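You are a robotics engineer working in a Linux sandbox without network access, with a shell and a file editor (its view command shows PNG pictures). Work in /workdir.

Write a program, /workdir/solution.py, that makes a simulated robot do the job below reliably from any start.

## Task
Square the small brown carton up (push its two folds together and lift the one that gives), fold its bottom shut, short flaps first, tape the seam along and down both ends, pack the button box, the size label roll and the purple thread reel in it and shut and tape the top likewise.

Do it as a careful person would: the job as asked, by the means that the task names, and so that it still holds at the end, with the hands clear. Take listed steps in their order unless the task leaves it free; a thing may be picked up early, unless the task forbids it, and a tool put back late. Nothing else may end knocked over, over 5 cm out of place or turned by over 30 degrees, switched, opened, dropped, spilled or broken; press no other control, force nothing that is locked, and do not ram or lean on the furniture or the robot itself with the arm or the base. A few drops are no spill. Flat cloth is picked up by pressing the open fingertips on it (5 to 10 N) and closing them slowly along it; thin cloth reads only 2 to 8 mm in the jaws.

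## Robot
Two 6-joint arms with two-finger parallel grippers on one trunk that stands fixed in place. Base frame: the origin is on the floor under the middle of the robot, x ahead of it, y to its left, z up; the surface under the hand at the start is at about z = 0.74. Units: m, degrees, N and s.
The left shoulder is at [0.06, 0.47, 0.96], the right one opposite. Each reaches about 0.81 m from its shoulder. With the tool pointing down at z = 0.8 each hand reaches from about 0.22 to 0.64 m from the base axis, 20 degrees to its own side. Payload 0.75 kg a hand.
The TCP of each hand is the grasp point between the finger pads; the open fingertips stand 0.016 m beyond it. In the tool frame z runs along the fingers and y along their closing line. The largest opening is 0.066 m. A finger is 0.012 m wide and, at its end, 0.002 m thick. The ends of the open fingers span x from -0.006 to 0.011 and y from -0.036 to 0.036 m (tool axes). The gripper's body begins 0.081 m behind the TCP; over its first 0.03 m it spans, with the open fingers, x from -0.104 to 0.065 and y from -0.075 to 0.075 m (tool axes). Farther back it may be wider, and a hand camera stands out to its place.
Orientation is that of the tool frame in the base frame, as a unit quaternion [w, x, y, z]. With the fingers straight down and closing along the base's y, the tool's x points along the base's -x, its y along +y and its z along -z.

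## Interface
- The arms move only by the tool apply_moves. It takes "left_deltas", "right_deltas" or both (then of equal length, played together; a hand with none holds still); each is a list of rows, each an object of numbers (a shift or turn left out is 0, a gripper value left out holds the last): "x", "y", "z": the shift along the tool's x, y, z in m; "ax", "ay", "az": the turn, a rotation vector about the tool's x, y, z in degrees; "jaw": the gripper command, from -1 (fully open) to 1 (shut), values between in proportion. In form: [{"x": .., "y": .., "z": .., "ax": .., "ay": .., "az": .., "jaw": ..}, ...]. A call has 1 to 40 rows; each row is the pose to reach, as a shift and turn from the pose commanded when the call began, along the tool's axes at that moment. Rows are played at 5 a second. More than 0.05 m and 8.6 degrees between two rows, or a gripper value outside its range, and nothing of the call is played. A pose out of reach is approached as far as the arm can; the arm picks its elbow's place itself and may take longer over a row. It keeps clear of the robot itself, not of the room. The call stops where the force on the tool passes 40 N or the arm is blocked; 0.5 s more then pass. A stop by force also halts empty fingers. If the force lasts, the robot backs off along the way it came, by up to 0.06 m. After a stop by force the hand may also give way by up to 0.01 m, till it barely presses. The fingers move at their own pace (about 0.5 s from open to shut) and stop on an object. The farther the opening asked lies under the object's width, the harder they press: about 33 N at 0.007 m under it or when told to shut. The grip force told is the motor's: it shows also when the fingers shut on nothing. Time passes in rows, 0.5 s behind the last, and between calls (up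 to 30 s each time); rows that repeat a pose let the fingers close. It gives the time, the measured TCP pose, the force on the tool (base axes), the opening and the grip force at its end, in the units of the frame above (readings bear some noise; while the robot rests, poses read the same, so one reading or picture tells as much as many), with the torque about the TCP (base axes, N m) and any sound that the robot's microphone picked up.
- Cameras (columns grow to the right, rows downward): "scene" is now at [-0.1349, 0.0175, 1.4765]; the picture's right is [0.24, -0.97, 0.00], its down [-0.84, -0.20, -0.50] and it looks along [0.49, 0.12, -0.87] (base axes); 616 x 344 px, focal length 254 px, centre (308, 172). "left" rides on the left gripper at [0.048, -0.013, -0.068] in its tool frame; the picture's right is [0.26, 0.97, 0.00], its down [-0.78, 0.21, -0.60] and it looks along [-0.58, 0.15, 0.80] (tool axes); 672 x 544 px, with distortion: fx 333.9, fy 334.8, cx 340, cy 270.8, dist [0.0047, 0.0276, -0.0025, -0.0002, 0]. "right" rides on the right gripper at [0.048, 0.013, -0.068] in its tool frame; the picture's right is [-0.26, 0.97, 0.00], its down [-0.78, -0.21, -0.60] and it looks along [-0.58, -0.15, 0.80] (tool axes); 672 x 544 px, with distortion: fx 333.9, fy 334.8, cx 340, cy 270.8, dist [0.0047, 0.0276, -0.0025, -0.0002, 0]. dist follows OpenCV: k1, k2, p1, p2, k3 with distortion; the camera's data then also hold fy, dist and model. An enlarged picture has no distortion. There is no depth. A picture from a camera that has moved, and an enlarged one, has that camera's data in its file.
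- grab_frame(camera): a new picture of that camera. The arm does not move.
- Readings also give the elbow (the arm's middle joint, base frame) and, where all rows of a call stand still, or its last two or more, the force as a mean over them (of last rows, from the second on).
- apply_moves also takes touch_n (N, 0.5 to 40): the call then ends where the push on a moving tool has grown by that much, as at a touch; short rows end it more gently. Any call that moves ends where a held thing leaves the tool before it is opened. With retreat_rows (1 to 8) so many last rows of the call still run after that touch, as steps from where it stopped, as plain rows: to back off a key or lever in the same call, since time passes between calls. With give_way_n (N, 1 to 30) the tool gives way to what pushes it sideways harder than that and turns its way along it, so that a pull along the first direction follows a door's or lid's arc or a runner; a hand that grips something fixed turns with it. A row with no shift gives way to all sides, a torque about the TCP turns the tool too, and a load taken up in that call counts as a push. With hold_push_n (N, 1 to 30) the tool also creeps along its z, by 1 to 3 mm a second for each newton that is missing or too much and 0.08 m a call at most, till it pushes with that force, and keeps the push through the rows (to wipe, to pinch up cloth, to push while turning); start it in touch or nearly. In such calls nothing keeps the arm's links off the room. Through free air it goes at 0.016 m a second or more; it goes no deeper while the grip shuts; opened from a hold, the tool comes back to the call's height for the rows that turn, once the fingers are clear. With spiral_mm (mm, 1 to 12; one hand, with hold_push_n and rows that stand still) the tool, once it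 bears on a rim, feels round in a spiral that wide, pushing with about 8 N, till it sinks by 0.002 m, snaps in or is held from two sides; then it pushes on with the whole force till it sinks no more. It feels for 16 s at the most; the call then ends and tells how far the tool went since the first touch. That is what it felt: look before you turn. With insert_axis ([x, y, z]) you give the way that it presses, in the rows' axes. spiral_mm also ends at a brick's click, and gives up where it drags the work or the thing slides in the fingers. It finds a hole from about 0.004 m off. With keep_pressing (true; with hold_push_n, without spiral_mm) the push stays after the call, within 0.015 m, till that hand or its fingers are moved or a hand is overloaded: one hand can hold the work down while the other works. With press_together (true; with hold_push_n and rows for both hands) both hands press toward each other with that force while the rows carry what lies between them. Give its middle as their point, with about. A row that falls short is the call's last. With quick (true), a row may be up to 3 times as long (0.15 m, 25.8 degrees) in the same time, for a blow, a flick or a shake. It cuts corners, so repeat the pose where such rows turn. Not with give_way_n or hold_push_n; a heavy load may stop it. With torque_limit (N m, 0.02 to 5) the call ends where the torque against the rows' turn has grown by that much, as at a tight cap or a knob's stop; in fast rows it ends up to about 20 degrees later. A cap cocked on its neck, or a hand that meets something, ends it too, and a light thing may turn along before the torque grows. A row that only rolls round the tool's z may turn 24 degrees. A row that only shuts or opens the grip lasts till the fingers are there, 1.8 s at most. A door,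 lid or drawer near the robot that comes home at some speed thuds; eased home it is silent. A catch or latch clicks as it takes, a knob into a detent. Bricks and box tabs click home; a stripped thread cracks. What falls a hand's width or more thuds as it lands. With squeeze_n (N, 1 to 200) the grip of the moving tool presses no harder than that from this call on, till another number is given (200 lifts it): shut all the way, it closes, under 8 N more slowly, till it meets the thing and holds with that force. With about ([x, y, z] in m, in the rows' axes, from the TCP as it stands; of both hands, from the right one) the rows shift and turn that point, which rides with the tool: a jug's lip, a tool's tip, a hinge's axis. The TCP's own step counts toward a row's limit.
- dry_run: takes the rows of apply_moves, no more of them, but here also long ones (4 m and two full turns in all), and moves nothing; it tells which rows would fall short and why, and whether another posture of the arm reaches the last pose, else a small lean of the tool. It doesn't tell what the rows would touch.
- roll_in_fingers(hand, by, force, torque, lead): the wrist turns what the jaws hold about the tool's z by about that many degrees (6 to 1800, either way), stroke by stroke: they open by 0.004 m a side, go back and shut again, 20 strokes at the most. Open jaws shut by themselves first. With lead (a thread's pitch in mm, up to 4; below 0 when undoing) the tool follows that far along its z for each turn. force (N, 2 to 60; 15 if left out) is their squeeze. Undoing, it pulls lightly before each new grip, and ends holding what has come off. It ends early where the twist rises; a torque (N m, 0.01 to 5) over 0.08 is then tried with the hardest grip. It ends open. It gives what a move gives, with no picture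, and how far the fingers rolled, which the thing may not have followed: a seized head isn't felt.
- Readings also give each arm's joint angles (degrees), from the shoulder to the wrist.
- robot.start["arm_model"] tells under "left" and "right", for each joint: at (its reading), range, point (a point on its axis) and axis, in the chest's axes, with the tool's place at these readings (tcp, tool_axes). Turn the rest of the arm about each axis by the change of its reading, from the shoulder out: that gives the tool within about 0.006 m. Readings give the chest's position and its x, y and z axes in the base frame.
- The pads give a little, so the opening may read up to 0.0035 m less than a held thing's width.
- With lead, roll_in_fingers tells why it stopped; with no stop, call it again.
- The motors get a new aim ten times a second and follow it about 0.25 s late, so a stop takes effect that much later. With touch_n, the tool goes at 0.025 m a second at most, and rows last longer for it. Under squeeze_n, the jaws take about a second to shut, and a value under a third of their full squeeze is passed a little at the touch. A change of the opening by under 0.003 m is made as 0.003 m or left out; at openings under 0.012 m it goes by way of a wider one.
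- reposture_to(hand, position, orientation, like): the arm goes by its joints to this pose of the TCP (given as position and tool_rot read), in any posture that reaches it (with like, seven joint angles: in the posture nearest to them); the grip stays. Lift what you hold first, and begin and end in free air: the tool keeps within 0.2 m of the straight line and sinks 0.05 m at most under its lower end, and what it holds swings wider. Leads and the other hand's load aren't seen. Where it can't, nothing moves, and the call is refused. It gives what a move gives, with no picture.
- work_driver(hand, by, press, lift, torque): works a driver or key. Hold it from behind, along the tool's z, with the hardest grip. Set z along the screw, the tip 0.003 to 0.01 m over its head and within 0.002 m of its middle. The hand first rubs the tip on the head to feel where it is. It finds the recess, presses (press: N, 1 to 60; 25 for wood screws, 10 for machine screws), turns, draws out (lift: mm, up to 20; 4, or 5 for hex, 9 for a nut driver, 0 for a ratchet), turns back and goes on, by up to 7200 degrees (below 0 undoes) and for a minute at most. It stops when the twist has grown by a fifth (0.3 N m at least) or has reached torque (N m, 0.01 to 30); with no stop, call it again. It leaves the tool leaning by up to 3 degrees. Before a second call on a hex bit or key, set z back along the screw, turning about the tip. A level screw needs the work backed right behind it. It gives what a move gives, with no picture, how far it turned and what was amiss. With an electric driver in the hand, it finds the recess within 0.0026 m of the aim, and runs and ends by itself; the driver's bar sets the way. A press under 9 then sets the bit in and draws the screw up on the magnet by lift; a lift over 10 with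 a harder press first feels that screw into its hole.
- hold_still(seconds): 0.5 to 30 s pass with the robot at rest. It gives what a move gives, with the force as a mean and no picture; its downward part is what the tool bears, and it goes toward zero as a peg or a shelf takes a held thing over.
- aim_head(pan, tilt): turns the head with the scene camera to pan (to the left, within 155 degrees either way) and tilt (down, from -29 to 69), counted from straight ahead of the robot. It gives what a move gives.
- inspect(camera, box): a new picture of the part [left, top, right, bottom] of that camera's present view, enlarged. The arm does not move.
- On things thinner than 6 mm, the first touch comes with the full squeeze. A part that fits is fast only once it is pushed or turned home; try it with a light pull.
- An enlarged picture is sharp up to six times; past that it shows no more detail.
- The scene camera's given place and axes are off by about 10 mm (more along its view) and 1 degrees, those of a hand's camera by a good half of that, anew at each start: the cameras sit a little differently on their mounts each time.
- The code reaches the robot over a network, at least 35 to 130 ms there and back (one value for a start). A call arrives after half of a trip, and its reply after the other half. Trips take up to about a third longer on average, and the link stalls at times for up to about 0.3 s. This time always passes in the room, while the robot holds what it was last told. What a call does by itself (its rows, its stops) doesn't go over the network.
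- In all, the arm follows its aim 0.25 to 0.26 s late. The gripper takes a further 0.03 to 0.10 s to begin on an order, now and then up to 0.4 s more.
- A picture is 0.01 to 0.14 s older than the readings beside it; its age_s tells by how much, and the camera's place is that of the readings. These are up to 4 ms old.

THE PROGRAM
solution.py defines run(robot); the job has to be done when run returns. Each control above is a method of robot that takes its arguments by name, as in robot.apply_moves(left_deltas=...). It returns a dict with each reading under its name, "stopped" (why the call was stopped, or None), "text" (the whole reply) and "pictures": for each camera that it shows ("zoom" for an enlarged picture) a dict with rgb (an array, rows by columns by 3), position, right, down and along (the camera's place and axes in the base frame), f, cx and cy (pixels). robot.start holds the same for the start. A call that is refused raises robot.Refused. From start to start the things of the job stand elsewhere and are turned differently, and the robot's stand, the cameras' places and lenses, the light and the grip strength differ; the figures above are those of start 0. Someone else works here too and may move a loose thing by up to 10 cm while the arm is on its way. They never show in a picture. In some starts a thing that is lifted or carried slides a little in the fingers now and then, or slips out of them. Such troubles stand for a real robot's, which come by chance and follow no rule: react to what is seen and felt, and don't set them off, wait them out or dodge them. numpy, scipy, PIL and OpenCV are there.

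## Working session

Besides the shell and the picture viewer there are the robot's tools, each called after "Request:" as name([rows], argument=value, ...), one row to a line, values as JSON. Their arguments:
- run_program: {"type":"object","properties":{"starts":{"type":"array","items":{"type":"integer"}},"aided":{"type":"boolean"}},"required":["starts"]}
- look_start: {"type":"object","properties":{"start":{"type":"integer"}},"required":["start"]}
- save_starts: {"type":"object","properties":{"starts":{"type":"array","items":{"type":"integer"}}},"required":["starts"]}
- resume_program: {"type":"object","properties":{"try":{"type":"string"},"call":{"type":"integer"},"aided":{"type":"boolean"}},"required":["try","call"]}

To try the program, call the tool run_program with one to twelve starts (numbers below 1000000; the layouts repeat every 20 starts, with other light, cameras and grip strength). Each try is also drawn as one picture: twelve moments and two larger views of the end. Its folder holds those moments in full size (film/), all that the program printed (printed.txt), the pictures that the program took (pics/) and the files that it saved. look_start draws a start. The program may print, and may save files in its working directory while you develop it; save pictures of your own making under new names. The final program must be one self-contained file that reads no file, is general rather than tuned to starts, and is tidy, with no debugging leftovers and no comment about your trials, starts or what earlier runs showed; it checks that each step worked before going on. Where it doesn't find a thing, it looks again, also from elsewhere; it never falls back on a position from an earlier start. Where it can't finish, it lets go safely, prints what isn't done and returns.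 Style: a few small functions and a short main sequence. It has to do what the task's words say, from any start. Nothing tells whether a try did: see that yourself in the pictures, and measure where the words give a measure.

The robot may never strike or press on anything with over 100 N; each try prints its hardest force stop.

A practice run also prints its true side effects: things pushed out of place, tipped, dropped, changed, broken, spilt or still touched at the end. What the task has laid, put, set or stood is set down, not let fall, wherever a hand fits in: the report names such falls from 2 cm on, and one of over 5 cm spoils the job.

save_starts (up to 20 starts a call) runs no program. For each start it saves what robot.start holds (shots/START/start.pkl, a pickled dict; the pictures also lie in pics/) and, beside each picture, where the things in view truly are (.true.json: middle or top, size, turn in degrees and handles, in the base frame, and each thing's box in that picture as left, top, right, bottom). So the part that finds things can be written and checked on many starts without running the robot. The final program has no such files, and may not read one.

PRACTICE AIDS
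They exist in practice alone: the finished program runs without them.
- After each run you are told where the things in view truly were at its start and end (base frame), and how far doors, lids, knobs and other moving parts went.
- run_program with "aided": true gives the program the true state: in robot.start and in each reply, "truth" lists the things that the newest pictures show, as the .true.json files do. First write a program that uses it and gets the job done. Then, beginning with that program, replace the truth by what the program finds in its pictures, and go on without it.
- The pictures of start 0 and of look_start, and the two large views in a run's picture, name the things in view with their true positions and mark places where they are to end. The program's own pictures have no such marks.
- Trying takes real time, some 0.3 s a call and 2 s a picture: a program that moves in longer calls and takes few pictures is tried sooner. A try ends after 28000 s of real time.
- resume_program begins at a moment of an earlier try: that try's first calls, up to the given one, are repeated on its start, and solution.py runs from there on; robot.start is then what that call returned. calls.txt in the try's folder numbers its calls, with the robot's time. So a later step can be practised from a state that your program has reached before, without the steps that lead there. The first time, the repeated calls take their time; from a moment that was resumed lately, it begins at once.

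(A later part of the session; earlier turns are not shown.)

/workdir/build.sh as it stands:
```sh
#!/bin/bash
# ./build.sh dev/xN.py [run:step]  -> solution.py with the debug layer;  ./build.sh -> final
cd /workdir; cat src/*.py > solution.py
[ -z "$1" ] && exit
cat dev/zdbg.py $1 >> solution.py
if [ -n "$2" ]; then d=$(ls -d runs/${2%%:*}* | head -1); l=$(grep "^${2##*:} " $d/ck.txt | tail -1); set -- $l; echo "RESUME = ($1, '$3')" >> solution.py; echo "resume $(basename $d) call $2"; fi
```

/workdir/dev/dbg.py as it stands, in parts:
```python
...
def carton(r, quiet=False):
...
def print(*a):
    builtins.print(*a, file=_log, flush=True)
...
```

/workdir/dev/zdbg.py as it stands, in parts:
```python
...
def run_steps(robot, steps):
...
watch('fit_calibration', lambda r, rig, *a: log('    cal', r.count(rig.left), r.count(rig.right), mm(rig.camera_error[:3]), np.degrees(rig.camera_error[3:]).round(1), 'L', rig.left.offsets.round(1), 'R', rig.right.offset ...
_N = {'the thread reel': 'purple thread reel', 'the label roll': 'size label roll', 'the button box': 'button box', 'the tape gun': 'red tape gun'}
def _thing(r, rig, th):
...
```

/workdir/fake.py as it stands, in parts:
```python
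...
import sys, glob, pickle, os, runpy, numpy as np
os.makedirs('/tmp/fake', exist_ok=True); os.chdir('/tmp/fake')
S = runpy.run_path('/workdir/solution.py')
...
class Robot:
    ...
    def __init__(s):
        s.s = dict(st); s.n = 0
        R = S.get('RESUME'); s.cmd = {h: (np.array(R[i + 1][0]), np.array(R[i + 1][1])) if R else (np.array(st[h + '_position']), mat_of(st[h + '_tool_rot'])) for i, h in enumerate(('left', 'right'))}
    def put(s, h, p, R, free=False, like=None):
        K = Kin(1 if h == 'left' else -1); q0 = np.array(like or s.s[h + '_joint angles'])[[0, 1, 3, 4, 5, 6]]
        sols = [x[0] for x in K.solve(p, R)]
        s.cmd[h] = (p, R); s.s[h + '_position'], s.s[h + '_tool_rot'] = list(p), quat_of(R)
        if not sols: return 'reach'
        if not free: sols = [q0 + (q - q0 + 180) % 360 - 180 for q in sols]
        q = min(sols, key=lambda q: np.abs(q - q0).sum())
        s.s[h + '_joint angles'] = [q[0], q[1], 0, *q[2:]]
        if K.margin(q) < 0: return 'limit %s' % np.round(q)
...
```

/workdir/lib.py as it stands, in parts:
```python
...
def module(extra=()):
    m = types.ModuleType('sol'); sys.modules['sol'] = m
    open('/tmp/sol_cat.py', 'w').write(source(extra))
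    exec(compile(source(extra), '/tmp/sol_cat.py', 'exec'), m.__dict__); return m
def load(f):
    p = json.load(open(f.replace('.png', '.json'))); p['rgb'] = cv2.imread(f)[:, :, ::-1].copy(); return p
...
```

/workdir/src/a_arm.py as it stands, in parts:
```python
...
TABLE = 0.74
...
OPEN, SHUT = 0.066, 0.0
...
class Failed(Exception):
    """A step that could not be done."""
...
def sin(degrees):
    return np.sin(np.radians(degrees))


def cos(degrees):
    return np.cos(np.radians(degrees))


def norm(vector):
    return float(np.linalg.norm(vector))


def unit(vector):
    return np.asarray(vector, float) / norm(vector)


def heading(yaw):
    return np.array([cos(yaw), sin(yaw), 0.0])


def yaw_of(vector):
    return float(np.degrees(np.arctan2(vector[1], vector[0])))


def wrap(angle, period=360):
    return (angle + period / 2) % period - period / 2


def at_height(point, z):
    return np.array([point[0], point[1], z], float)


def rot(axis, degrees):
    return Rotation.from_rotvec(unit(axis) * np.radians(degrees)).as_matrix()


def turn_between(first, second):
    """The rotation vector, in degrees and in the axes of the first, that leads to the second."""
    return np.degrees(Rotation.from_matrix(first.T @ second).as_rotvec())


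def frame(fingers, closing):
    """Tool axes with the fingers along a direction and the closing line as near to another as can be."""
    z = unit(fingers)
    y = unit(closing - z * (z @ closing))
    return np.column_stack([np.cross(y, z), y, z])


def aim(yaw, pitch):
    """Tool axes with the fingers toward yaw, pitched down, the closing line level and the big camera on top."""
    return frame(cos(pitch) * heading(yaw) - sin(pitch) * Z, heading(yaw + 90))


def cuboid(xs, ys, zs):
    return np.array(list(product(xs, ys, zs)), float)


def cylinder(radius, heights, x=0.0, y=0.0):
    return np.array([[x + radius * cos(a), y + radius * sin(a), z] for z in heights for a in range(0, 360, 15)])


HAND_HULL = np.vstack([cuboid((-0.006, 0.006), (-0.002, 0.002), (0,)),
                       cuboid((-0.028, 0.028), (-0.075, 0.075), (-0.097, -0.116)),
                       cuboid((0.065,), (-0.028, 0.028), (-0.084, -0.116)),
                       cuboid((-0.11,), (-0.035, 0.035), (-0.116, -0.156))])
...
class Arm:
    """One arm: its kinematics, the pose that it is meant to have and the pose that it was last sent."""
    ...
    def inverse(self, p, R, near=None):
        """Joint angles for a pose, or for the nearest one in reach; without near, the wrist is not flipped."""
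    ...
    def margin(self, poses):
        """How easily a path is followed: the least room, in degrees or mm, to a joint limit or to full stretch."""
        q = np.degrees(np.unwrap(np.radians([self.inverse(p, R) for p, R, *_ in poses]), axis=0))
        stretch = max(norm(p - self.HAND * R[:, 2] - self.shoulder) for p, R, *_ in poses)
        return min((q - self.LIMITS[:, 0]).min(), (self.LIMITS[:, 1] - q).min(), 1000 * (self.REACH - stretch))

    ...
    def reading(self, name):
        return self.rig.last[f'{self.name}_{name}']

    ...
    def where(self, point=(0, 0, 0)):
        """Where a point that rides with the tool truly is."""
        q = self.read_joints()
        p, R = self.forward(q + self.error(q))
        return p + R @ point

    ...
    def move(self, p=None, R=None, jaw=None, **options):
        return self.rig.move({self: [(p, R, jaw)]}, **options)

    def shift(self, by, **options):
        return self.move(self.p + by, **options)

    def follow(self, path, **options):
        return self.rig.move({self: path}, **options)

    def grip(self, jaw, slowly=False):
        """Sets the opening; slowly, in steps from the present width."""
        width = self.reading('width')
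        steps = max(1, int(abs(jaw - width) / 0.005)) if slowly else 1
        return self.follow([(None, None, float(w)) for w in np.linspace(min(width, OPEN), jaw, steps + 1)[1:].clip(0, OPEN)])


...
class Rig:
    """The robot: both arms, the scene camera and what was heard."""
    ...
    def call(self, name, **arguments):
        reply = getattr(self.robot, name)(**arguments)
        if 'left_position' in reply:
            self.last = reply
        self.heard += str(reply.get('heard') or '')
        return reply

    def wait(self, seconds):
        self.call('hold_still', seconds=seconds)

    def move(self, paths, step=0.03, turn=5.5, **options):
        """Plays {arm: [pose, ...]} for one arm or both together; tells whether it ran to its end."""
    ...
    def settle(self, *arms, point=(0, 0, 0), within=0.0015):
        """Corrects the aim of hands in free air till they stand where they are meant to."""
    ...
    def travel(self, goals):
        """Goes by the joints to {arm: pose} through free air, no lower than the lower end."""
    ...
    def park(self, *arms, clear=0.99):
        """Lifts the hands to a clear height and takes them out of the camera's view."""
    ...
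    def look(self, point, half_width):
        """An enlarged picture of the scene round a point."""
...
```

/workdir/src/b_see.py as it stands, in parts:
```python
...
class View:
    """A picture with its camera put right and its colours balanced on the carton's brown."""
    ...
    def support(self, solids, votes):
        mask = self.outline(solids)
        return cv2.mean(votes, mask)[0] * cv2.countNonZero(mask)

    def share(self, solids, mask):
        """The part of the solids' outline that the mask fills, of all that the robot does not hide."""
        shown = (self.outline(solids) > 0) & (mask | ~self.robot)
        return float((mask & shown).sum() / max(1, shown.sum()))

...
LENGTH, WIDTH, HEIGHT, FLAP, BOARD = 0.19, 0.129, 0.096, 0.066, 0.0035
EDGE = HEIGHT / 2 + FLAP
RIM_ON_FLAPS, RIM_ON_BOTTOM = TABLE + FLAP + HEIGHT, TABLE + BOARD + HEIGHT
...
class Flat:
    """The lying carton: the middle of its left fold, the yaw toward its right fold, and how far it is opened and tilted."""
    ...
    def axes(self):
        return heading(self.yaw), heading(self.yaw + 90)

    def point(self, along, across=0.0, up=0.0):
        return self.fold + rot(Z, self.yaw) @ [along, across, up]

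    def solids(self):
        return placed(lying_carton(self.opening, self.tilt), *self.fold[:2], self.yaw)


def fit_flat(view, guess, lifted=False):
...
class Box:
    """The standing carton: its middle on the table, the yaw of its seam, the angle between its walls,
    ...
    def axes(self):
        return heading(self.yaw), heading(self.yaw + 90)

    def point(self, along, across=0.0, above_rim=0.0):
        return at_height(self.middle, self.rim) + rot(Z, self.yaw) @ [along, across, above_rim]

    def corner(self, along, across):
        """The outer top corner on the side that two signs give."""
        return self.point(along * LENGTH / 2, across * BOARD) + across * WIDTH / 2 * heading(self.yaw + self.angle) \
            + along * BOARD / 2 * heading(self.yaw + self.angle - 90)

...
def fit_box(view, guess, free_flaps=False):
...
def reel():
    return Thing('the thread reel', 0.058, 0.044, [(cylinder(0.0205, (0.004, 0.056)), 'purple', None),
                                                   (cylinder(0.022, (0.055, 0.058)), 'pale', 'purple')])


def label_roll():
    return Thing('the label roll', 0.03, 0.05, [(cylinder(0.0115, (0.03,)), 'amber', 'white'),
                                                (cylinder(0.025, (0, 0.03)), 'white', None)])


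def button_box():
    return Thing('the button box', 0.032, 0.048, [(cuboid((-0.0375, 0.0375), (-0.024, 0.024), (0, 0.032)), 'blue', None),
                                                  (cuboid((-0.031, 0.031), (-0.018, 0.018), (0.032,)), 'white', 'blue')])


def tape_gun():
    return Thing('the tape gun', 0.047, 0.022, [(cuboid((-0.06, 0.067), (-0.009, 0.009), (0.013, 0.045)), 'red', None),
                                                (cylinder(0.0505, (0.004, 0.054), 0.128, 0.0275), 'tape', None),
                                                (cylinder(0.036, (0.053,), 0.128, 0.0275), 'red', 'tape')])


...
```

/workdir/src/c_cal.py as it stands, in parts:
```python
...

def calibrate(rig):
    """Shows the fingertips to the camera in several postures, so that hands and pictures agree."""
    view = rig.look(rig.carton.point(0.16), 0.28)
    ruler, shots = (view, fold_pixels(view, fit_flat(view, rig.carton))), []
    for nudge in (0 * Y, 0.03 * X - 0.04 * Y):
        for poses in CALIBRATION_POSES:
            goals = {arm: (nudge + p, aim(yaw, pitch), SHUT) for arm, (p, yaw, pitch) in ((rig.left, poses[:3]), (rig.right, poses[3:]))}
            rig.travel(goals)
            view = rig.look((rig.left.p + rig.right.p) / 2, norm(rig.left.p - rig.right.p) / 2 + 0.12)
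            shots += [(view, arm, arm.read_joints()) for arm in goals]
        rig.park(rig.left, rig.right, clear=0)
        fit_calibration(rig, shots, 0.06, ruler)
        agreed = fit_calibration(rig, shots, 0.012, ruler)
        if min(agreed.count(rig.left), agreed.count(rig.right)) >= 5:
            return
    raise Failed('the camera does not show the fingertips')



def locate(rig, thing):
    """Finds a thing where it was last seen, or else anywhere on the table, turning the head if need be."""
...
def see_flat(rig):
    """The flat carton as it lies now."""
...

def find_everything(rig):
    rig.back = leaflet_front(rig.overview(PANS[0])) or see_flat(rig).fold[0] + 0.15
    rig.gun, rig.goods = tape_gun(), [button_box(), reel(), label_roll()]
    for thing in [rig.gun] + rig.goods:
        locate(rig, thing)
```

View /tmp/m.png

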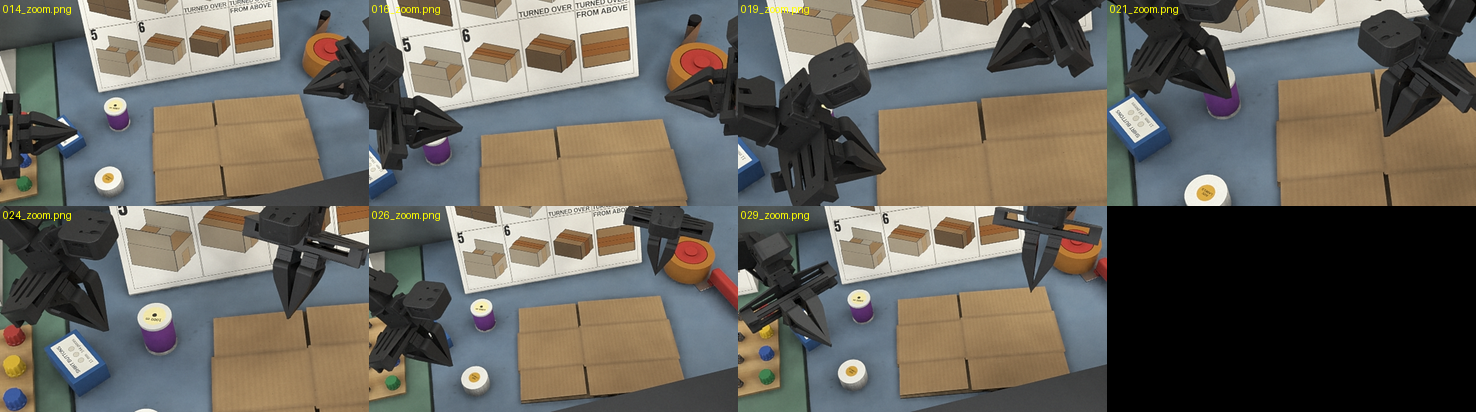

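```bash
cd /workdir
python3 - <<'E'
s = open('src/b_see.py').read()
s = s.replace('''    def solids(self):
        corners = [self.corner(*signs)''', '''    def wall(self, along, across):
        """The middle of the flap hinge on the side that one sign gives, and the direction into the carton there."""
        if along:
            return self.point(along * LENGTH / 2, 0, -0.004), -along * heading(self.yaw + self.angle - 90)
        return self.point(0, across * BOARD / 2) + across * WIDTH / 2 * heading(self.yaw + self.angle), -across * self.axes[1]

    def solids(self):
        corners = [self.corner(*signs)''')
open('src/b_see.py', 'w').write(s)
s = open('src/c_cal.py').read()
s = s.replace('''def find_everything(rig):''', '''def see_box(rig, free_flaps=False):
    """The standing carton as it is now; it is sought farther round if it is not where it was."""
    for reach, half_width in ((0, 0.3), (0.06, 0.42)):
        view = rig.look(rig.carton.point(0), half_width)
        guesses = [replace(rig.carton, middle=rig.carton.middle + [x, y, 0], yaw=rig.carton.yaw + turn)
                   for x, y, turn in product({-reach, 0, reach}, {-reach, 0, reach}, {-400 * reach, 0, 400 * reach})]
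        votes = view.votes(view.card) - view.white
        box = max((fit_box(view, guess, free_flaps) for guess in guesses), key=lambda fit: view.support(fit.solids(), votes))
        if view.share(box.solids(), view.card) > 0.93:
            rig.carton = box
            return box
    raise Failed('the carton was lost from sight')


def find_everything(rig):''')
open('src/c_cal.py', 'w').write(s)
E
cat > src/d_square.py <<'E'


# ---------------------------------------------------------------- squaring up

SEAM_YAW = -33
WALL_MIDDLE = RIM_ON_FLAPS - HEIGHT / 2


def easiest(arm, paths):
    return max(paths, key=arm.margin)


def drag_into_reach(rig):
    """Drags the flat carton under pressed fingertips to where both hands can get at it."""
    for _ in range(5):
        flat = see_flat(rig)
        goal = Flat(np.array([np.clip(flat.point(0.16)[0], 0.414, 0.48), np.clip(flat.fold[1], -0.095, 0.13), TABLE]), -90)
        if norm(goal.fold - flat.fold) < 0.006 and abs(goal.yaw - flat.yaw) < 3:
            return
        (start, R), end = path = [(f.point(0.15, 0, 0.008), aim(f.yaw + 90, 90)) for f in (flat, goal)]
        arm = max((rig.right, rig.left), key=lambda a: a.margin(path))
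        rig.travel({arm: (start + 0.07 * Z, R, OPEN)})
        arm.move(start + 0.015 * Z)
        rig.settle(arm)
        arm.follow(path, step=0.005, turn=1.5)
        arm.shift((end[0] - arm.where()) * [1, 1, 0], step=0.003)
        arm.shift(0.03 * Z, step=0.005)
        rig.park(arm)
    raise Failed('the carton could not be brought into reach')


def lifter(flat, lower_tip, pitch, jaw=OPEN):
    """The right hand with its lower fingertip at a point, set to lift the carton's right fold."""
    u, v = flat.axes
    R = rot(v, -pitch) @ frame(sin(30) * v - cos(30) * u, Z)
    return lower_tip + jaw / 2 * R[:, 1], R, jaw


def lifter_arc(flat, angles):
    """The right hand's way round the crease between the two lower walls."""
    radii, pitches = np.interp(angles, [0, 60], [0.112, 0.092]), np.interp(angles, [5, 30], [60, 30])
    return [lifter(flat, flat.point(LENGTH + r * cos(a), -0.02, r * sin(a)), pitch) for a, r, pitch in zip(angles, radii, pitches)]


def lift_fold(rig, flat, pin_height):
    """The left hand pins the lower board by the ledge that sticks out; the right pushes its fold in and up."""
    left, right, (u, v) = rig.left, rig.right, flat.axes
    pin = flat.point(0.108, -EDGE - 0.009, pin_height), rot(v, -28) @ frame(sin(30) * v - cos(30) * Z, v), SHUT
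    beside = lifter(flat, flat.point(LENGTH + WIDTH + 0.016, -0.015, 0.003), 60)
    rig.travel({left: (pin[0] + 0.1 * Z, *pin[1:]), right: (beside[0] + 0.1 * Z, *beside[1:])})
    rig.move({left: [(pin[0] + 0.008 * Z,), pin], right: [(beside[0] + 0.008 * Z,), beside]}, step=0.02)
    rig.settle(left, right, within=0.001)
    left.follow([(left.p + 0.019 * v,), (left.p + 0.022 * v - 0.014 * Z,)], step=0.002)
    right.follow([(right.p - 0.002 * Z,), (right.p - 0.028 * u - 0.002 * Z,)], step=0.004)
    right.follow(lifter_arc(flat, np.linspace(0, 56, 20)))
    view = rig.look(flat.point(0.16, 0, 0.05), 0.3)
    votes = view.votes(view.card & ~view.tape)
    fits = [fit_flat(view, replace(flat, opening=opening, tilt=tilt), lifted=True) for opening, tilt in ((42, 0), (2, 15), (2, 0))]
    opened = max(fits, key=lambda fit: view.support(fit.solids(), votes))
    right.follow([lifter(flat, flat.point(LENGTH + 0.1 * cos(a), -0.02, 0.1 * sin(a)), 30) for a in np.linspace(56, 16, 13)])
    left.follow([(left.p + 0.024 * Z - 0.012 * v,), (left.p + 0.12 * Z - 0.02 * v,)], step=0.008)
    rig.park(left)
    return opened


def stand_up(rig, flat):
    """With the lower finger under the right fold: pinches it, and stands the carton on its top flaps."""
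    arm, (u, v) = rig.right, flat.axes
    tips = [flat.point(0.288 * cos(a), 0, 0.288 * sin(a)) for a in np.linspace(6, 26, 10)]
    arm.follow([lifter(flat, tip, 28) for tip in tips] + [lifter(flat, tips[-1], 28, jaw) for jaw in np.linspace(0.06, 0, 8)])
    if arm.reading('width') < 0.003:
        return False
    fold = np.array([min(flat.fold[0], rig.back - 0.145), flat.fold[1] - 0.02, TABLE])
    p, R, _ = lifter(flat, fold + 0.288 * u + 0.18 * Z, 0, SHUT)
    arm.move(p, R, step=0.015, turn=4)
    arm.move(R=rot(u, -90) @ R)
    arm.follow([(at_height(p, WALL_MIDDLE + 0.01),), (at_height(p, WALL_MIDDLE - 0.004),)], step=0.007)
    held = arm.reading('width') > 0.003
    arm.grip(OPEN, slowly=True)
    arm.shift(0.05 * u + 0.01 * Z, step=0.01)
    rig.park(arm)
    if held:
        rig.carton = Box(fold + 0.157 * u, flat.yaw - 5, angle=12)
    return held


def open_and_stand(rig):
    for pin_height in (0.0095, 0.007, 0.012, 0.0095, 0.0055):
        drag_into_reach(rig)
        flat = lift_fold(rig, rig.carton, pin_height)
        if flat.opening > 25 and stand_up(rig, flat):
            return
        rig.right.shift(0.06 * flat.axes[0] + 0.02 * Z, step=0.01)
        rig.park(rig.right)
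    raise Failed('the carton would not open')


def overbend(rig, box, angle):
    """Pushes the two folds together, with the flanks of the shut fingers, till the walls stand at an angle."""
    arms, folds = (rig.left, rig.right), [at_height(box.corner(k, k), WALL_MIDDLE) for k in (-1, 1)]
    line = unit(folds[1] - folds[0])
    flanks = {arm: np.array([0, -0.012 * arm.side, -0.025]) for arm in arms}

    def push(by, share=0.5, **options):
        rig.move({rig.left: [(rig.left.p + share * by * line,)], rig.right: [(rig.right.p - (1 - share) * by * line,)]}, **options)

    def excess():
        diagonal = norm(LENGTH * X + WIDTH * heading(angle)) + BOARD
        return norm(rig.left.where(flanks[rig.left]) - rig.right.where(flanks[rig.right])) - diagonal

    turns = {arm: aim(yaw_of(line) + 90 - 45 * arm.side, 25) for arm in arms}
    rig.travel({arm: (fold - turns[arm] @ flanks[arm] - 0.025 * arm.side * line + 0.13 * Z, turns[arm], SHUT)
                for arm, fold in zip(arms, folds)})
    rig.move({arm: [(arm.p - 0.13 * Z,)] for arm in arms}, step=0.02)
    rig.settle(*arms)
    push(0.05, step=0.004)
    push(excess(), share=0.15, step=0.004)
    for _ in range(3):
        push(np.clip(excess(), 0, 0.02), step=0.002)
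    rig.wait(30)
    push(-0.14, step=0.004)
    rig.carton = Box(at_height((rig.left.p + rig.right.p) / 2, TABLE), yaw_of(line) - 35)
    rig.park(*arms, clear=1.0)


def square_up(rig):
    angle = 131
    for _ in range(4):
        box = see_box(rig)
        if box.angle > 86:
            return
        overbend(rig, box, angle)
        angle += 4
    raise Failed('the carton would not stay square')


def carrying_paths(box, middle, turn):
    """The ways in which a hand that pinches one of the upright flaps can shift and turn the carton."""
    stages = [replace(box, middle=box.middle + k * (middle - box.middle), yaw=box.yaw + k * turn) for k in np.linspace(0, 1, 9)]
    for side, flip, lean in product(((1, 0), (-1, 0), (0, 1), (0, -1)), (1, -1), (0, -25, 25)):
        walls = [stage.wall(*side) for stage in stages]
        yield [(hinge + 0.03 * Z, rot(inward, lean) @ frame(-Z, flip * inward)) for hinge, inward in walls]


def set_in_place(rig):
    """Turns the carton, by an upright flap, so that its seam runs as the tape gun needs it."""
    arm = rig.right
    spot = np.array([max(0.385, rig.back - 0.165), np.clip(min(thing.middle[1] for thing in rig.goods) - 0.17, -0.21, -0.1), TABLE])
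    for _ in range(4):
        box = see_box(rig)
        turn = wrap(SEAM_YAW - box.yaw, 180)
        if norm(spot - box.middle) < 0.015 and abs(turn) < 5:
            rig.carton = replace(box, yaw=SEAM_YAW - turn)
            return
        turns = [turn] + [turn - 180 * np.sign(turn)] * int(abs(turn) > 70)
        turn, path = max(((t, path) for t in turns for path in carrying_paths(box, spot, t)),
                         key=lambda way: min(arm.margin(way[1]), 25) + 40 * -way[1][0][1][2, 2])
        (p, R), end = path[0], path[-1][0]
        rig.travel({arm: (p + 0.08 * Z, R, 0.05)})
        arm.move(p, step=0.012)
        rig.settle(arm)
        arm.grip(SHUT, slowly=True)
        arm.follow([(p + 0.005 * Z, R) for p, R in path] + [(end,)], step=0.015, turn=4)
        arm.grip(0.045, slowly=True)
        arm.shift(0.07 * Z, step=0.015)
        rig.carton = replace(box, middle=spot, yaw=box.yaw + turn)
        rig.park(arm)
    raise Failed('the carton could not be turned')
E
cat > src/e_shut.py <<'E'


# ---------------------------------------------------------------- folding

def fold_short_flap(rig, side):
    """Bends a short flap in by a pinch, presses it on, and creases it against its wall so that it stays down."""
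    arm, box = rig.right, see_box(rig)
    hinge, inward = box.wall(side, 0)
    hinge, axis = hinge + 0.015 * box.axes[1], np.cross(Z, inward)
    upright = aim(box.yaw + box.angle, 90)

    def pose(fold, lean, jaw, load):
        outer_tip = hinge + rot(axis, fold) @ (0.043 * Z - 0.0015 * inward) - load * Z
        return outer_tip + rot(axis, lean) @ inward * jaw / 2, rot(axis, lean) @ upright, jaw

    def sweep(first, last, count):
        return [pose(*k) for k in np.linspace(first, last, count)]

    rig.travel({arm: (hinge + 0.1 * Z, upright, 0.045)})
    arm.move(hinge + 0.043 * Z, step=0.012)
    rig.settle(arm)
    arm.grip(SHUT, slowly=True)
    arm.follow(sweep((0, 0, 0, 0.002), (58, 58, 0, 0.008), 11), step=0.01, turn=6)
    arm.follow(sweep((62, 58, 0.008, 0.008), (75, 52, 0.04, 0.007), 5) + sweep((75, 52, 0.04, 0.007), (115, 0, 0.04, 0.004), 10), step=0.01, turn=6)
    arm.shift(0.06 * Z, step=0.008)
    astride = hinge + 0.012 * inward
    arm.move(astride + 0.045 * Z, jaw=OPEN)
    rig.settle(arm)
    arm.move(astride - 0.034 * Z, step=0.008)
    rig.settle(arm)
    arm.grip(0.03, slowly=True)
    rig.wait(30)
    arm.grip(0.05, slowly=True)
    arm.shift(0.07 * Z, step=0.004)
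    short_flaps = list(box.short_flaps)
    short_flaps[(side + 1) // 2] = 90
    rig.carton = replace(box, short_flaps=tuple(short_flaps))
    rig.park(arm, clear=box.rim + FLAP + 0.03)


def fold_short_flaps(rig):
    for side in (-1, 1):
        fold_short_flap(rig, side)


def fold_long_flaps(rig):
    """Both hands fold the long flaps in together, a little past level."""
    box = see_box(rig)
    turns = {rig.left: aim(-92, 24), rig.right: aim(box.yaw + 90, 50)}

    def pose(arm, fold):
        hinge, inward = box.wall(0, arm.side)
        return hinge + rot(np.cross(Z, inward), fold) @ (0.05 * Z - 0.005 * inward), turns[arm], SHUT

    rig.travel({arm: (pose(arm, -35)[0] + 0.07 * Z, R, SHUT) for arm, R in turns.items()})
    rig.move({arm: [pose(arm, -35)] for arm in turns}, step=0.015)
    rig.settle(*turns)
    rig.move({arm: [pose(arm, fold) for fold in np.linspace(-35, 105, 26)] for arm in turns})
    rig.wait(15)
    rig.move({arm: [(arm.p + 0.08 * Z,)] for arm in turns}, step=0.005)
    rig.carton = replace(box, long_flaps=(60, 60))
    rig.park(*turns)


# ---------------------------------------------------------------- taping

GUN_GRIP = np.array([0.0583, 0, 0.0107]), frame(sin(40) * X - cos(40) * Z, -Y)
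ROLLER = GUN_GRIP[1].T @ (np.array([0.2345, -0.031, 0.029]) - GUN_GRIP[0])
GUN_HULL = (np.vstack([cylinder(0.051, (0, 0.058), 0.128, 0.028), cylinder(0.0125, (0, 0.058), 0.2345, -0.031),
                       cuboid((-0.06,), (-0.011, 0.011), (0.011, 0.047))]) - GUN_GRIP[0]) @ GUN_GRIP[1]


def gun_grip(gun):
    return gun.point(*GUN_GRIP[0]), rot(Z, gun.yaw) @ GUN_GRIP[1]


def take_gun(rig):
    arm = rig.right
    locate(rig, rig.gun)
    p, R = gun_grip(rig.gun)
    rig.travel({arm: (p + 0.14 * Z, R, OPEN)})
    arm.follow([(p + 0.05 * Z,), (p,)], step=0.012)
    rig.settle(arm)
    arm.grip(SHUT, slowly=True)
    arm.hull = np.vstack([HAND_HULL, GUN_HULL])
    arm.follow([(p + 0.04 * Z,), (p + 0.25 * Z,)], step=0.015)
    if not 0.016 < arm.reading('width') < 0.028:
        raise Failed('the tape gun was not picked up')


def put_gun_back(rig):
    arm = rig.right
    p, R = gun_grip(rig.gun)
    rig.travel({arm: (p + 0.25 * Z, R)})
    arm.move(p + 0.04 * Z, step=0.015)
    rig.settle(arm)
    arm.move(p, step=0.004)
    arm.grip(OPEN, slowly=True)
    arm.hull = HAND_HULL
    arm.shift(0.12 * Z, step=0.015)
    rig.park(arm)


def gun_pose(box, along, above_rim, pitch):
    """The hand's pose that puts the gun's roller at a place on the seam's line, with the gun pitched down."""
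    u, v = box.axes
    nose = cos(pitch) * u - sin(pitch) * Z
    R = np.column_stack([nose, np.cross(-v, nose), -v]) @ GUN_GRIP[1]
    return box.point(along, 0, above_rim) - R @ ROLLER, R


def hold_shut(rig, box, along, pitch=24):
    """Lays the left hand's shut fingers across the seam and presses both long flaps down."""
    arm, tip = rig.left, box.point(along, -0.035, 0.008)
    arm.move(tip + 0.06 * Z, aim(-92, pitch), SHUT)
    rig.settle(arm)
    arm.move(tip - 0.03 * Z, step=0.004)


def tape_seam(rig):
    arm, box = rig.right, see_box(rig, free_flaps=True)

    def roll(*places, step=0.004):
        arm.follow([gun_pose(box, *place) for place in places], step=step, turn=2.5)

    rig.travel({rig.left: (box.point(-0.04, -0.035, 0.1), aim(-92, 24), SHUT)})
    hold_shut(rig, box, -0.04)
    box = rig.carton = replace(box, long_flaps=(90, 90))
    rig.travel({arm: gun_pose(box, 0.135, 0.08, 80)})
    roll((0.135, -0.048, 92), step=0.012)
    rig.settle(arm, point=ROLLER)
    roll((0.088, -0.048, 95))
    roll((0.088, -0.008, 95))
    roll((0.098, 0.014, 93), (0.08, 0.014, 90), (0.06, 0.005, 85))
    roll((0.01, 0.005, 75))
    rig.left.shift(0.06 * Z, step=0.005)
    rig.left.shift(0.13 * box.axes[1])
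    roll((-0.03, 0.005, 65))
    hold_shut(rig, box, 0.05)
    roll((-0.102, 0.005, 42))
    roll((-0.108, -0.003, 42), (-0.104, -0.014, 42), (-0.09, -0.02, 42), step=0.003)
    roll((-0.085, -0.033, 42), (-0.085, -0.053, 42))
    roll((-0.112, -0.053, 42), (-0.115, -0.07, 48), (-0.115, -0.07, 58), (-0.118, -0.07, 70))
    roll((-0.15, -0.06, 62), (-0.16, 0.07, 62), step=0.012)
    rig.left.shift(0.07 * Z, step=0.006)
    rig.park(rig.left)


# ---------------------------------------------------------------- turning over

def turn_over(rig):
    """Takes the carton between the open jaws of both hands, by two opposite corners, and rolls it over."""
    box, arms = see_box(rig), (rig.left, rig.right)
    u, v = box.axes
    axis, half_diagonal = unit(u - v), (box.corner(1, -1) - box.corner(-1, 1)) / 2
    turn = -85 - yaw_of(half_diagonal)

    def poses(middle, gap, turned=0.0, roll=0.0):
        M, pitch = rot(Z, turned) @ rot(axis, roll), 33 * cos(roll)
        return {arm: (middle + arm.side * M @ ((0.033 - 0.006 * abs(sin(pitch))) * axis - half_diagonal - gap * unit(half_diagonal)),
                      M @ aim(yaw_of(arm.side * axis), pitch), OPEN) for arm in arms}

    def go(stages, **options):
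        return rig.move({arm: [poses(*stage)[arm] for stage in stages] for arm in arms}, **options)

    start, aloft = at_height(box.middle, WALL_MIDDLE - 0.022), np.array([0.4, -0.12, 0.96])
    end = at_height(box.middle, RIM_ON_BOTTOM - HEIGHT / 2 + 0.022)
    rig.travel(poses(start + 0.14 * Z, 0.04))
    go([(start, 0.04)], step=0.015)
    rig.settle(*arms)
    go([(start, -0.014)], step=0.004)
    go([(start + 0.09 * Z, -0.014), (aloft, -0.014, turn)], step=0.01)
    go([(aloft, -0.014, turn, roll) for roll in np.linspace(0, 180, 38)])
    go([(end + 0.09 * Z, -0.014, turn, 180), (end - 0.004 * Z, -0.014, turn, 180)], step=0.006)
    go([(end, 0.045, turn, 180)], step=0.005)
    rig.carton = Box(box.middle, box.yaw + turn - 90, 180 - box.angle, RIM_ON_BOTTOM)
    rig.park(*arms)
E
cat > fake2.py <<'E'
"""kinematic stand-in over all layouts: python3 fake2.py [dev/x.py] [layouts]; vision is replaced by what the program expects"""
import sys, os; sys.path.insert(0, '/workdir'); from lib import *
os.makedirs('/tmp/fake', exist_ok=True); extra = [os.path.abspath(sys.argv[1])]; os.chdir('/tmp/fake')
S = module(['/workdir/dev/zdbg.py'] + extra); globals().update({k: v for k, v in vars(S).items() if not k.startswith('__')})
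LAY = '''434,-113,-102|364,104|465,52|444,179|399;378,-118,-87|283,24|378,90|532,101|349;354,-58,-89|325,137|445,86|485,166|349;347,-129,-100|437,130|311,56|454,20|349;355,-106,-96|285,63|390,70|518,94|349;392,-161,-92|299,-1|407,67|492,35|349;477,-115,-90|369,50|498,131|507,40|449;427,35,-90|323,178|447,230|593,256|399;353,-155,-84|515,116|369,71|497,21|349;392,-7,-91|338,154|476,189|550,195|399;377,-115,-90|303,113|464,99|543,99|349;477,-15,-90|450,182|542,146|683,195|449;387,-248,-98|328,20|367,-63|520,-57|399;361,-241,-73|572,3|294,-40|391,-43|349;404,-177,-103|343,44|458,54|453,-20|399;343,-106,-102|306,78|432,63|486,164|349;361,-126,-87|302,139|324,35|397,42|349;471,-98,-100|361,68|539,69|444,61|399;418,-84,-91|326,103|444,68|444,143|399;477,-15,-90|383,146|491,146|589,133|449'''.split(';')
def truth_of(n):
    T = {}
    for f in glob.glob('/workdir/shots/%d/pics/*.true.json' % n): T.update({t['name']: t for t in json.load(open(f))['things']})
    return T
class Robot:
    class Refused(Exception): pass
    def __init__(s, n):
        s.start = pickle.load(open('/workdir/shots/%d/start.pkl' % n, 'rb')); s.s = dict(s.start); s.issues = {}; s.step = ''; s.t = 0
    def note(s, what, value):
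        k = (s.step, what); s.issues[k] = min(s.issues.get(k, 1e9), value)
    def reply(s): return dict(s.s, text='', stopped=None, clock=s.t, pictures={k: s.start['pictures']['scene'] for k in ('scene', 'zoom')})
    def put(s, a, p, R, jaw=None, like=None):
        h = a.name; tip = p + 0.016 * R[:, 2]; q0 = np.delete(like if like is not None else s.s[h + '_joint angles'], 2); q = a.inverse(tip, R, q0)
        x, y, z, w = Rotation.from_matrix(R).as_quat()
        s.s[h + '_position'], s.s[h + '_tool_rot'], s.s[h + '_joint angles'] = list(p), [w, x, y, z], list(np.insert(q, 2, 0)); s.cmd[h] = p, R
        if jaw is not None: s.s[h + '_width'] = max(0.033 * (1 - jaw), s.held)
        m = np.minimum(q - [-180, -106, 0, -180, -107, -180], [180, 72, 180, 180, 128, 180] - q); H = h[0].upper()
        if m.min() < 5: s.note(H + ' q%d' % (m.argmin() + 1), m.min())
        if abs(q[4]) < 8: s.note(H + ' q5~0', abs(q[4]))
        if like is None and np.abs(q - q0).max() > 25: s.note(H + ' jump', -np.abs(q - q0).max())
        r = 1000 * (0.606 - norm(tip - a.HAND * R[:, 2] - a.shoulder))
        if r < 4: s.note(H + ' reach', r)
        P = tip + a.hull @ R.T; d = 1000 * np.maximum(P[:, 0] - 0.173, P[:, 2] - 0.843).min()
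        if d < 3: s.note(H + ' deck', d)
        d = 1000 * ((s.rig.back - P[:, 0]) * 0.866 + (P[:, 2] - 0.74) * 0.5)[(P[:, 2] < 0.98) & (P[:, 1] > s.leaf[0])].min(initial=1)
        if d < 8: s.note(H + ' leaflet', d)
        L = np.vstack([a.hull[:20], (a.hull[4:12][:, None] + a.hull[None, 4:12]).reshape(-1, 3) / 2, cuboid((-.02, .02), (-.047, .047), (-0.04,))]); P = tip + L @ R.T
        if P[4:, 2].min() < 0.745: s.note(H + ' table', 1000 * (P[4:, 2].min() - 0.74))
        g = s.rig.gun
        for nm, c, rad, top in [(t.name[4:], t.middle, 0.042 if 'box' in t.name else 0.025, t.height) for t in s.rig.goods] + ([('gun', g.point(0.128, 0.028), 0.051, 0.058)] + [('gun', g.point(k), 0.012, 0.047) for k in np.linspace(-0.05, 0.06, 8)]) * ('gun' not in s.step):
            d = 1000 * np.maximum(np.hypot(*(P - c)[:, :2].T) - rad, P[:, 2] - 0.74 - top).min()
            if d < 10 and 'pack' not in s.step: s.note(H + ' ' + nm, d)
    def apply_moves(s, **kw):
        for a in (s.rig.left, s.rig.right):
            p0, R0 = s.cmd[a.name]; rows = kw.get(a.name + '_deltas', [])
            for r in rows:
                p, R = p0 + R0 @ [r[k] for k in 'xyz'], R0 @ Rotation.from_rotvec(np.radians([r['a' + k] for k in 'xyz'])).as_matrix()
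                if norm(p - s.cmd[a.name][0]) > 0.05 or norm(turn_between(R, s.cmd[a.name][1])) > 8.6: s.note('ROW too long', 0)
                s.put(a, p, R, r['jaw'])
            if rows: dt = 0.5 + 0.2 * len(rows)
        s.t += dt; return s.reply()
    def hold_still(s, seconds): s.t += seconds; return s.reply()
    def reposture_to(s, hand, position, orientation, like): s.put(getattr(s.rig, hand), np.array(position), Rotation.from_quat(np.roll(orientation, -1)).as_matrix(), like=like); return s.reply()
    def __getattr__(s, k): return lambda **kw: s.reply()
Arm.FRICTION = Arm.FRICTION * 0; Arm.DROOP = Arm.DROOP * 0
n_seen = [0]
def fake_flat(rig):
    f = rig.carton; n_seen[0] += 1
    if n_seen[0] > 1: rig.carton = Flat(np.array([np.clip(f.point(0.16)[0], 0.414, 0.48), np.clip(f.fold[1], -0.095, 0.13), TABLE]), -90)
    return rig.carton
S.see_flat = fake_flat; S.see_box = lambda rig, **k: rig.carton; S.locate = lambda *a, **k: None; S.fit_flat = lambda view, guess, **k: replace(guess, opening=42, tilt=0)
_v = {}
Rig.look = lambda self, *a: _v.setdefault(0, None) or _v.__setitem__(0, View(self.scene, self.camera_error, self.colour_gain)) or _v[0]
if hasattr(S, 'fake_patch'): S.fake_patch(S)
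for n in [int(k) for k in sys.argv[2].split(',')] if len(sys.argv) > 2 else range(20):
    r = Robot(n); rig = r.rig = S.G[0] = Rig(r); rig.n = 0; r.cmd = {a.name: a.sent for a in (rig.left, rig.right)}; n_seen[0] = 0
    f = [np.array(eval(x + ',')) / 1000 for x in LAY[n].split('|')]; T = truth_of(n)
    rig.carton = Flat(at_height(f[0], TABLE) - 0.095 * heading(1000 * f[0][2]), 1000 * f[0][2]); rig.back = max(f[4][0] + 0.17, rig.carton.fold[0] + 0.112); r.leaf = [f[0][1] - 0.3]
    rig.goods = [button_box(), reel(), label_roll()]; rig.gun = tape_gun(); g = T.get('red tape gun', {'handles': [[0.387, -0.335]], 'yaw': 8})
    for t, p, nm in zip(rig.goods, (f[1], f[3], f[2]), ('button box', 'purple thread reel', 'size label roll')): t.middle, t.yaw = at_height(p, TABLE), T.get(nm, {}).get('yaw', 0)
    rig.gun.middle, rig.gun.yaw = at_height(g['handles'][0], TABLE), g['yaw']
    r.step = 'park'; r.held = 0; rig.park(rig.left, rig.right)
    for k, step in enumerate(S.TEST):
        if step.__name__ in ('survey', 'calibrate', 'find_everything'): continue
        r.step = '%d%s' % (k, step.__name__); r.held = 0.02 if 'gun' in r.step or 'tape' in r.step else 0.045 if 'pack' in r.step else 0.005
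        try: step(rig)
        except Failed as e: r.note('FAILED ' + str(e), 0)
    by = {}
    for (st, w), v in r.issues.items(): by.setdefault(st, []).append('%s %.0f' % (w, v))
    print(n, 't=%d' % r.t, '; '.join('%s: %s' % (k, ', '.join(v)) for k, v in by.items()))
E
cat > dev/x2.py <<'E'
TEST = [survey, calibrate, find_everything, open_and_stand, square_up, set_in_place, fold_short_flaps, fold_long_flaps, take_gun, tape_seam, put_gun_back, turn_over,
        set_in_place, fold_short_flaps, fold_long_flaps, take_gun, tape_seam, put_gun_back]
def run(robot): run_steps(robot, TEST)
E
time python3 fake2.py dev/x2.py
```

```text
0 t=859 3open_and_stand: L deck 2, R gun 2, L table -4; 8take_gun: R leaflet 6; 10put_gun_back: R leaflet -0, R jump -28; 11turn_over: L q6 -117, R q6 -153, L button box 8, L thread reel -0; 15take_gun: R leaflet 6; 16tape_seam: L q2 3; 17put_gun_back: R leaflet -0, R jump -28
1 t=856 3open_and_stand: L deck -5, R gun -12, L table -4; 4square_up: R q6 5; 8take_gun: R leaflet -93; 9tape_seam: L reach 4; 10put_gun_back: R leaflet -100; 11turn_over: L q6 -116, R q6 -157; 15take_gun: R leaflet -93; 16tape_seam: R leaflet -8, L q2 -2, L reach 4; 17put_gun_back: R leaflet -100
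2 t=864 3open_and_stand: L deck -5, R gun -8, L table -5; 4square_up: R q6 1; 8take_gun: R leaflet -93; 10put_gun_back: R leaflet -100; 11turn_over: L q6 -122, R q6 -156, L thread reel -8, R gun -6; 14fold_long_flaps: R q5~0 8; 15take_gun: R leaflet -93; 16tape_seam: R leaflet -8; 17put_gun_back: R leaflet -100
3 t=863 3open_and_stand: L deck -5, R gun -11, L table -4; 8take_gun: R leaflet -93; 9tape_seam: L reach 4, L q2 1; 10put_gun_back: R leaflet -100; 11turn_over: L q6 -115, R q6 -157, L button box 9; 15take_gun: R leaflet -93; 16tape_seam: R leaflet -8, L q2 -3, L reach 4; 17put_gun_back: R leaflet -100
4 t=864 3open_and_stand: L deck -5, R gun -12, L table -4; 4square_up: R q6 4; 8take_gun: R leaflet -93; 10put_gun_back: R leaflet -100; 11turn_over: L q6 -121, R q6 -156, R gun -5; 15take_gun: R leaflet -93; 16tape_seam: R leaflet -8; 17put_gun_back: R leaflet -100
5 t=860 3open_and_stand: L deck -5, L table -3, L q2 5, R gun -11, L reach 4; 8take_gun: R leaflet -93; 9tape_seam: L reach 4, L q2 1; 10put_gun_back: R leaflet -100; 11turn_over: L q6 -111, R q6 -157; 15take_gun: R leaflet -93; 16tape_seam: R leaflet -8, L q2 -5, L reach 4; 17put_gun_back: R leaflet -100
6 t=851 3open_and_stand: R gun -10, L table -4; 4square_up: L q5~0 4, L jump -37; 8take_gun: R leaflet -7; 9tape_seam: L reach 4, L q2 1; 10put_gun_back: R leaflet -13; 11turn_over: L q6 -106, R q6 -146, R gun 8; 15take_gun: R leaflet -7; 16tape_seam: L q2 -5, L reach 4; 17put_gun_back: R leaflet -13
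7 t=851 3open_and_stand: R q5~0 1, R jump -74, L table -5, R q6 -69; 4square_up: L q6 0, L q4 -2, R q6 0, R q4 -4; 11turn_over: L q6 -119, R q6 -153, R gun -8
8 t=859 3open_and_stand: L deck -5, L table -4, R gun -12; 8take_gun: R leaflet -93; 9tape_seam: L reach 4, L q2 1; 10put_gun_back: R leaflet -100; 11turn_over: L q6 -115, R q6 -157; 15take_gun: R leaflet -93; 16tape_seam: R leaflet -8, L q2 -3, L reach 4; 17put_gun_back: R leaflet -100
9 t=866 3open_and_stand: R q5~0 5, L deck -5, R jump -32, R gun 4, L table -5, R q4 1; 4square_up: L q6 0, R q6 1, L q4 -4; 11turn_over: L q6 -119, R q6 -153, R gun -8
10 t=864 3open_and_stand: L deck -5, R gun -10, L table -4; 4square_up: R q6 5; 8take_gun: R leaflet -93; 10put_gun_back: R leaflet -100; 11turn_over: L q6 -122, R q6 -156, L label roll 10, R gun -6; 14fold_long_flaps: R q5~0 8; 15take_gun: R leaflet -93; 16tape_seam: R leaflet -8; 17put_gun_back: R leaflet -100
11 t=860 3open_and_stand: R gun -5, L table -5; 4square_up: L q6 0, L q4 -2; 9tape_seam: L reach 4, L q2 1; 11turn_over: L q6 -111, R q6 -145, R gun -7, L button box 9; 13fold_short_flaps: R q2 2; 16tape_seam: L q2 -5, L reach 4
12 t=870 3open_and_stand: L q2 -6, L deck -5, L reach 4, L table -3; 7fold_long_flaps: L reach 4; 9tape_seam: L reach 4, L q2 1; 11turn_over: L q6 -99, R q6 -154; 14fold_long_flaps: L q2 1, L reach 4; 16tape_seam: L q2 -4, L reach 4
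13 t=860 3open_and_stand: R gun -1, L q2 -6, L deck -5, L reach 4, L table -3; 8take_gun: R leaflet -93; 9tape_seam: L reach 4, L q2 1; 10put_gun_back: R leaflet -100; 11turn_over: L q6 -103, R q6 -157; 15take_gun: R leaflet -93; 16tape_seam: R leaflet -8, L q2 -4, L reach 4; 17put_gun_back: R leaflet -100
14 t=859 3open_and_stand: L deck -5, L q2 -2, L table -3, R gun 2, L reach 4; 8take_gun: R leaflet -50; 9tape_seam: L reach 4, L q2 1; 10put_gun_back: R leaflet -57; 11turn_over: L q6 -104, R q6 -154; 15take_gun: R leaflet -50; 16tape_seam: L q2 -4, L reach 4; 17put_gun_back: R leaflet -57
15 t=865 3open_and_stand: L deck -5, R gun -12, L table -4; 4square_up: R q6 4; 8take_gun: R leaflet -93; 10put_gun_back: R leaflet -100; 11turn_over: L q6 -121, R q6 -156, L thread reel -8, R gun -5; 15take_gun: R leaflet -93; 16tape_seam: R leaflet -8; 17put_gun_back: R leaflet -100
16 t=860 3open_and_stand: L deck -5, R gun -11, L table -4; 8take_gun: R leaflet -93; 10put_gun_back: R leaflet -100; 11turn_over: L q6 -117, R q6 -156; 15take_gun: R leaflet -93; 16tape_seam: R leaflet -8, L q2 2; 17put_gun_back: R leaflet -100
17 t=870 3open_and_stand: R gun -11, L table -4; 4square_up: L q5~0 6; 8take_gun: R leaflet -24; 9tape_seam: L reach 4, L q2 1; 10put_gun_back: R leaflet -30; 11turn_over: L q6 -113, R q6 -148, R gun -7; 15take_gun: R leaflet -24; 16tape_seam: L q2 -3, L reach 4; 17put_gun_back: R leaflet -30
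18 t=865 3open_and_stand: L deck -1, L table -4; 11turn_over: L q6 -119, R q6 -153, L thread reel 8
19 t=860 3open_and_stand: R gun -5, L table -5; 4square_up: L q6 0, L q4 -2; 9tape_seam: L reach 4, L q2 1; 11turn_over: L q6 -111, R q6 -145, R gun -7; 13fold_short_flaps: R q2 2; 16tape_seam: L q2 -5, L reach 4
real	0m53.288s
user	0m53.111s
sys	0m0.260s
```

```bash
cd /workdir && cat > t/flipsearch.py <<'E'
import sys; sys.path.insert(0, '/workdir')
from lib import *
S = module(); globals().update({k: v for k, v in vars(S).items() if not k.startswith('__')})
class Rb: start = pickle.load(open('/workdir/shots/0/start.pkl', 'rb'))
rig = Rig(Rb); arms = rig.left, rig.right
def path(box, arm, down, sign, hand_yaw, aloft):
    u, v = box.axes; axis, hd = unit(u - v), (box.corner(1, -1) - box.corner(-1, 1)) / 2; turn = hand_yaw - yaw_of(axis)
    def pose(middle, gap, turned=0.0, roll=0.0):
        M, pitch = rot(Z, turned) @ rot(axis, sign * roll), 33 * cos(roll)
        return (middle + arm.side * M @ (0.031 * axis - hd - gap * unit(hd)), M @ aim(yaw_of(arm.side * axis), pitch) @ rot(Z, 180 * down))
    s, e = at_height(box.middle, 0.834), at_height(box.middle, 0.8135)
    return [pose(s + k * Z, 0.04) for k in np.linspace(0.14, 0, 5)] + [pose(s + (aloft - s) * k, -0.014, turn * k) for k in np.linspace(0, 1, 8)] + [pose(aloft, -0.014, turn, r) for r in np.linspace(0, 180, 37)] + [pose(aloft + (e - aloft) * k, -0.014, turn, 180) for k in np.linspace(0, 1, 8)] + [pose(e + k * Z, 0.045, turn, 180) for k in np.linspace(0, 0.14, 5)]
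def marg(arm, P):
    out = []
    for flip in (0, 1):
        q = arm.inverse(*P[0]); q = wrap(q * [1, 1, 1, 1, -1, 1] + [0, 0, 0, 180, 0, 180]) if flip else q; Q = []
        for p, R in P: q = arm.inverse(p, R, q); Q.append(q)
        Q = np.array(Q); st = max(norm(p - arm.HAND * R[:, 2] - arm.shoulder) for p, R in P)
        out.append(min(np.minimum(Q - [-180, -106, 0, -180, -107, -180], [180, 72, 180, 180, 128, 180] - Q).min(), np.abs(Q[:, 4]).min() - 8, 1000 * (0.602 - st)))
    return out
for hy in (-78, -86, -94):
  for aloft in ([0.40, -0.12, 0.96], [0.43, -0.12, 0.94]):
    for sign in (1, -1):
        s = '%s %s sign %d' % (hy, aloft, sign)
        for arm in arms:
            for down in (0, 1):
                m = np.min([marg(arm, path(Box(np.array([x, y, 0.74]), -33), arm, down, sign, hy, np.array(aloft))) for x in (0.385, 0.47) for y in (-0.1, -0.21)], 0)
                s += ' | %s%d %4d %4d' % (arm.name[0], down, *m)
        print(s)
E
python3 t/flipsearch.py
python3 - <<'E'
import sys; sys.path.insert(0, '/workdir')
from lib import *
S = module(); globals().update({k: v for k, v in vars(S).items() if not k.startswith('__')})
for n in range(20):
    T = {}
    for f in glob.glob('/workdir/shots/%d/pics/*.true.json' % n): T.update({t['name']: t for t in json.load(open(f))['things']})
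    c = T['small brown carton']; g = T.get('red tape gun')
    if g: print(n, c['centre'][:2], 'handle', g['handles'][0][:2], g['yaw'], 'dy %.0f' % (1000 * (g['handles'][0][1] - (c['centre'][1] - 0.224))), [(k, v.get('centre')) for k, v in T.items() if 'leaf' in k or 'instr' in k][:1])
E
```

```text
-78 [0.4, -0.12, 0.96] sign 1 | l0 -142    1 | l1    1 -142 | r0 -148    9 | r1   25 -148
-78 [0.4, -0.12, 0.96] sign -1 | l0    2 -111 | l1 -111    2 | r0   25  -65 | r1  -65   10
-78 [0.43, -0.12, 0.94] sign 1 | l0 -142    4 | l1    4 -142 | r0 -148    8 | r1   25 -148
-78 [0.43, -0.12, 0.94] sign -1 | l0    5 -111 | l1 -111    5 | r0   25  -65 | r1  -65    9
-86 [0.4, -0.12, 0.96] sign 1 | l0 -131    2 | l1    2 -131 | r0 -151   13 | r1   25 -151
-86 [0.4, -0.12, 0.96] sign -1 | l0    2 -109 | l1 -109    2 | r0   25  -64 | r1  -64   13
-86 [0.43, -0.12, 0.94] sign 1 | l0 -131    2 | l1    2 -131 | r0 -151   13 | r1   25 -151
-86 [0.43, -0.12, 0.94] sign -1 | l0    2 -109 | l1 -109    2 | r0   25  -64 | r1  -64   13
-94 [0.4, -0.12, 0.96] sign 1 | l0 -123  -17 | l1  -17 -123 | r0 -156   13 | r1   23 -156
-94 [0.4, -0.12, 0.96] sign -1 | l0  -17 -114 | l1 -114  -17 | r0   25  -65 | r1  -65   13
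-94 [0.43, -0.12, 0.94] sign 1 | l0 -123  -17 | l1  -17 -123 | r0 -156   13 | r1   23 -156
-94 [0.43, -0.12, 0.94] sign -1 | l0  -17 -114 | l1 -114  -17 | r0   25  -65 | r1  -65   13
0 [0.434, -0.113] handle [0.395, -0.444] -6.0 dy -107 []
12 [0.387, -0.248] handle [0.371, -0.583] 5.0 dy -111 []
18 [0.418, -0.084] handle [0.37, -0.472] 15.0 dy -164 []
```

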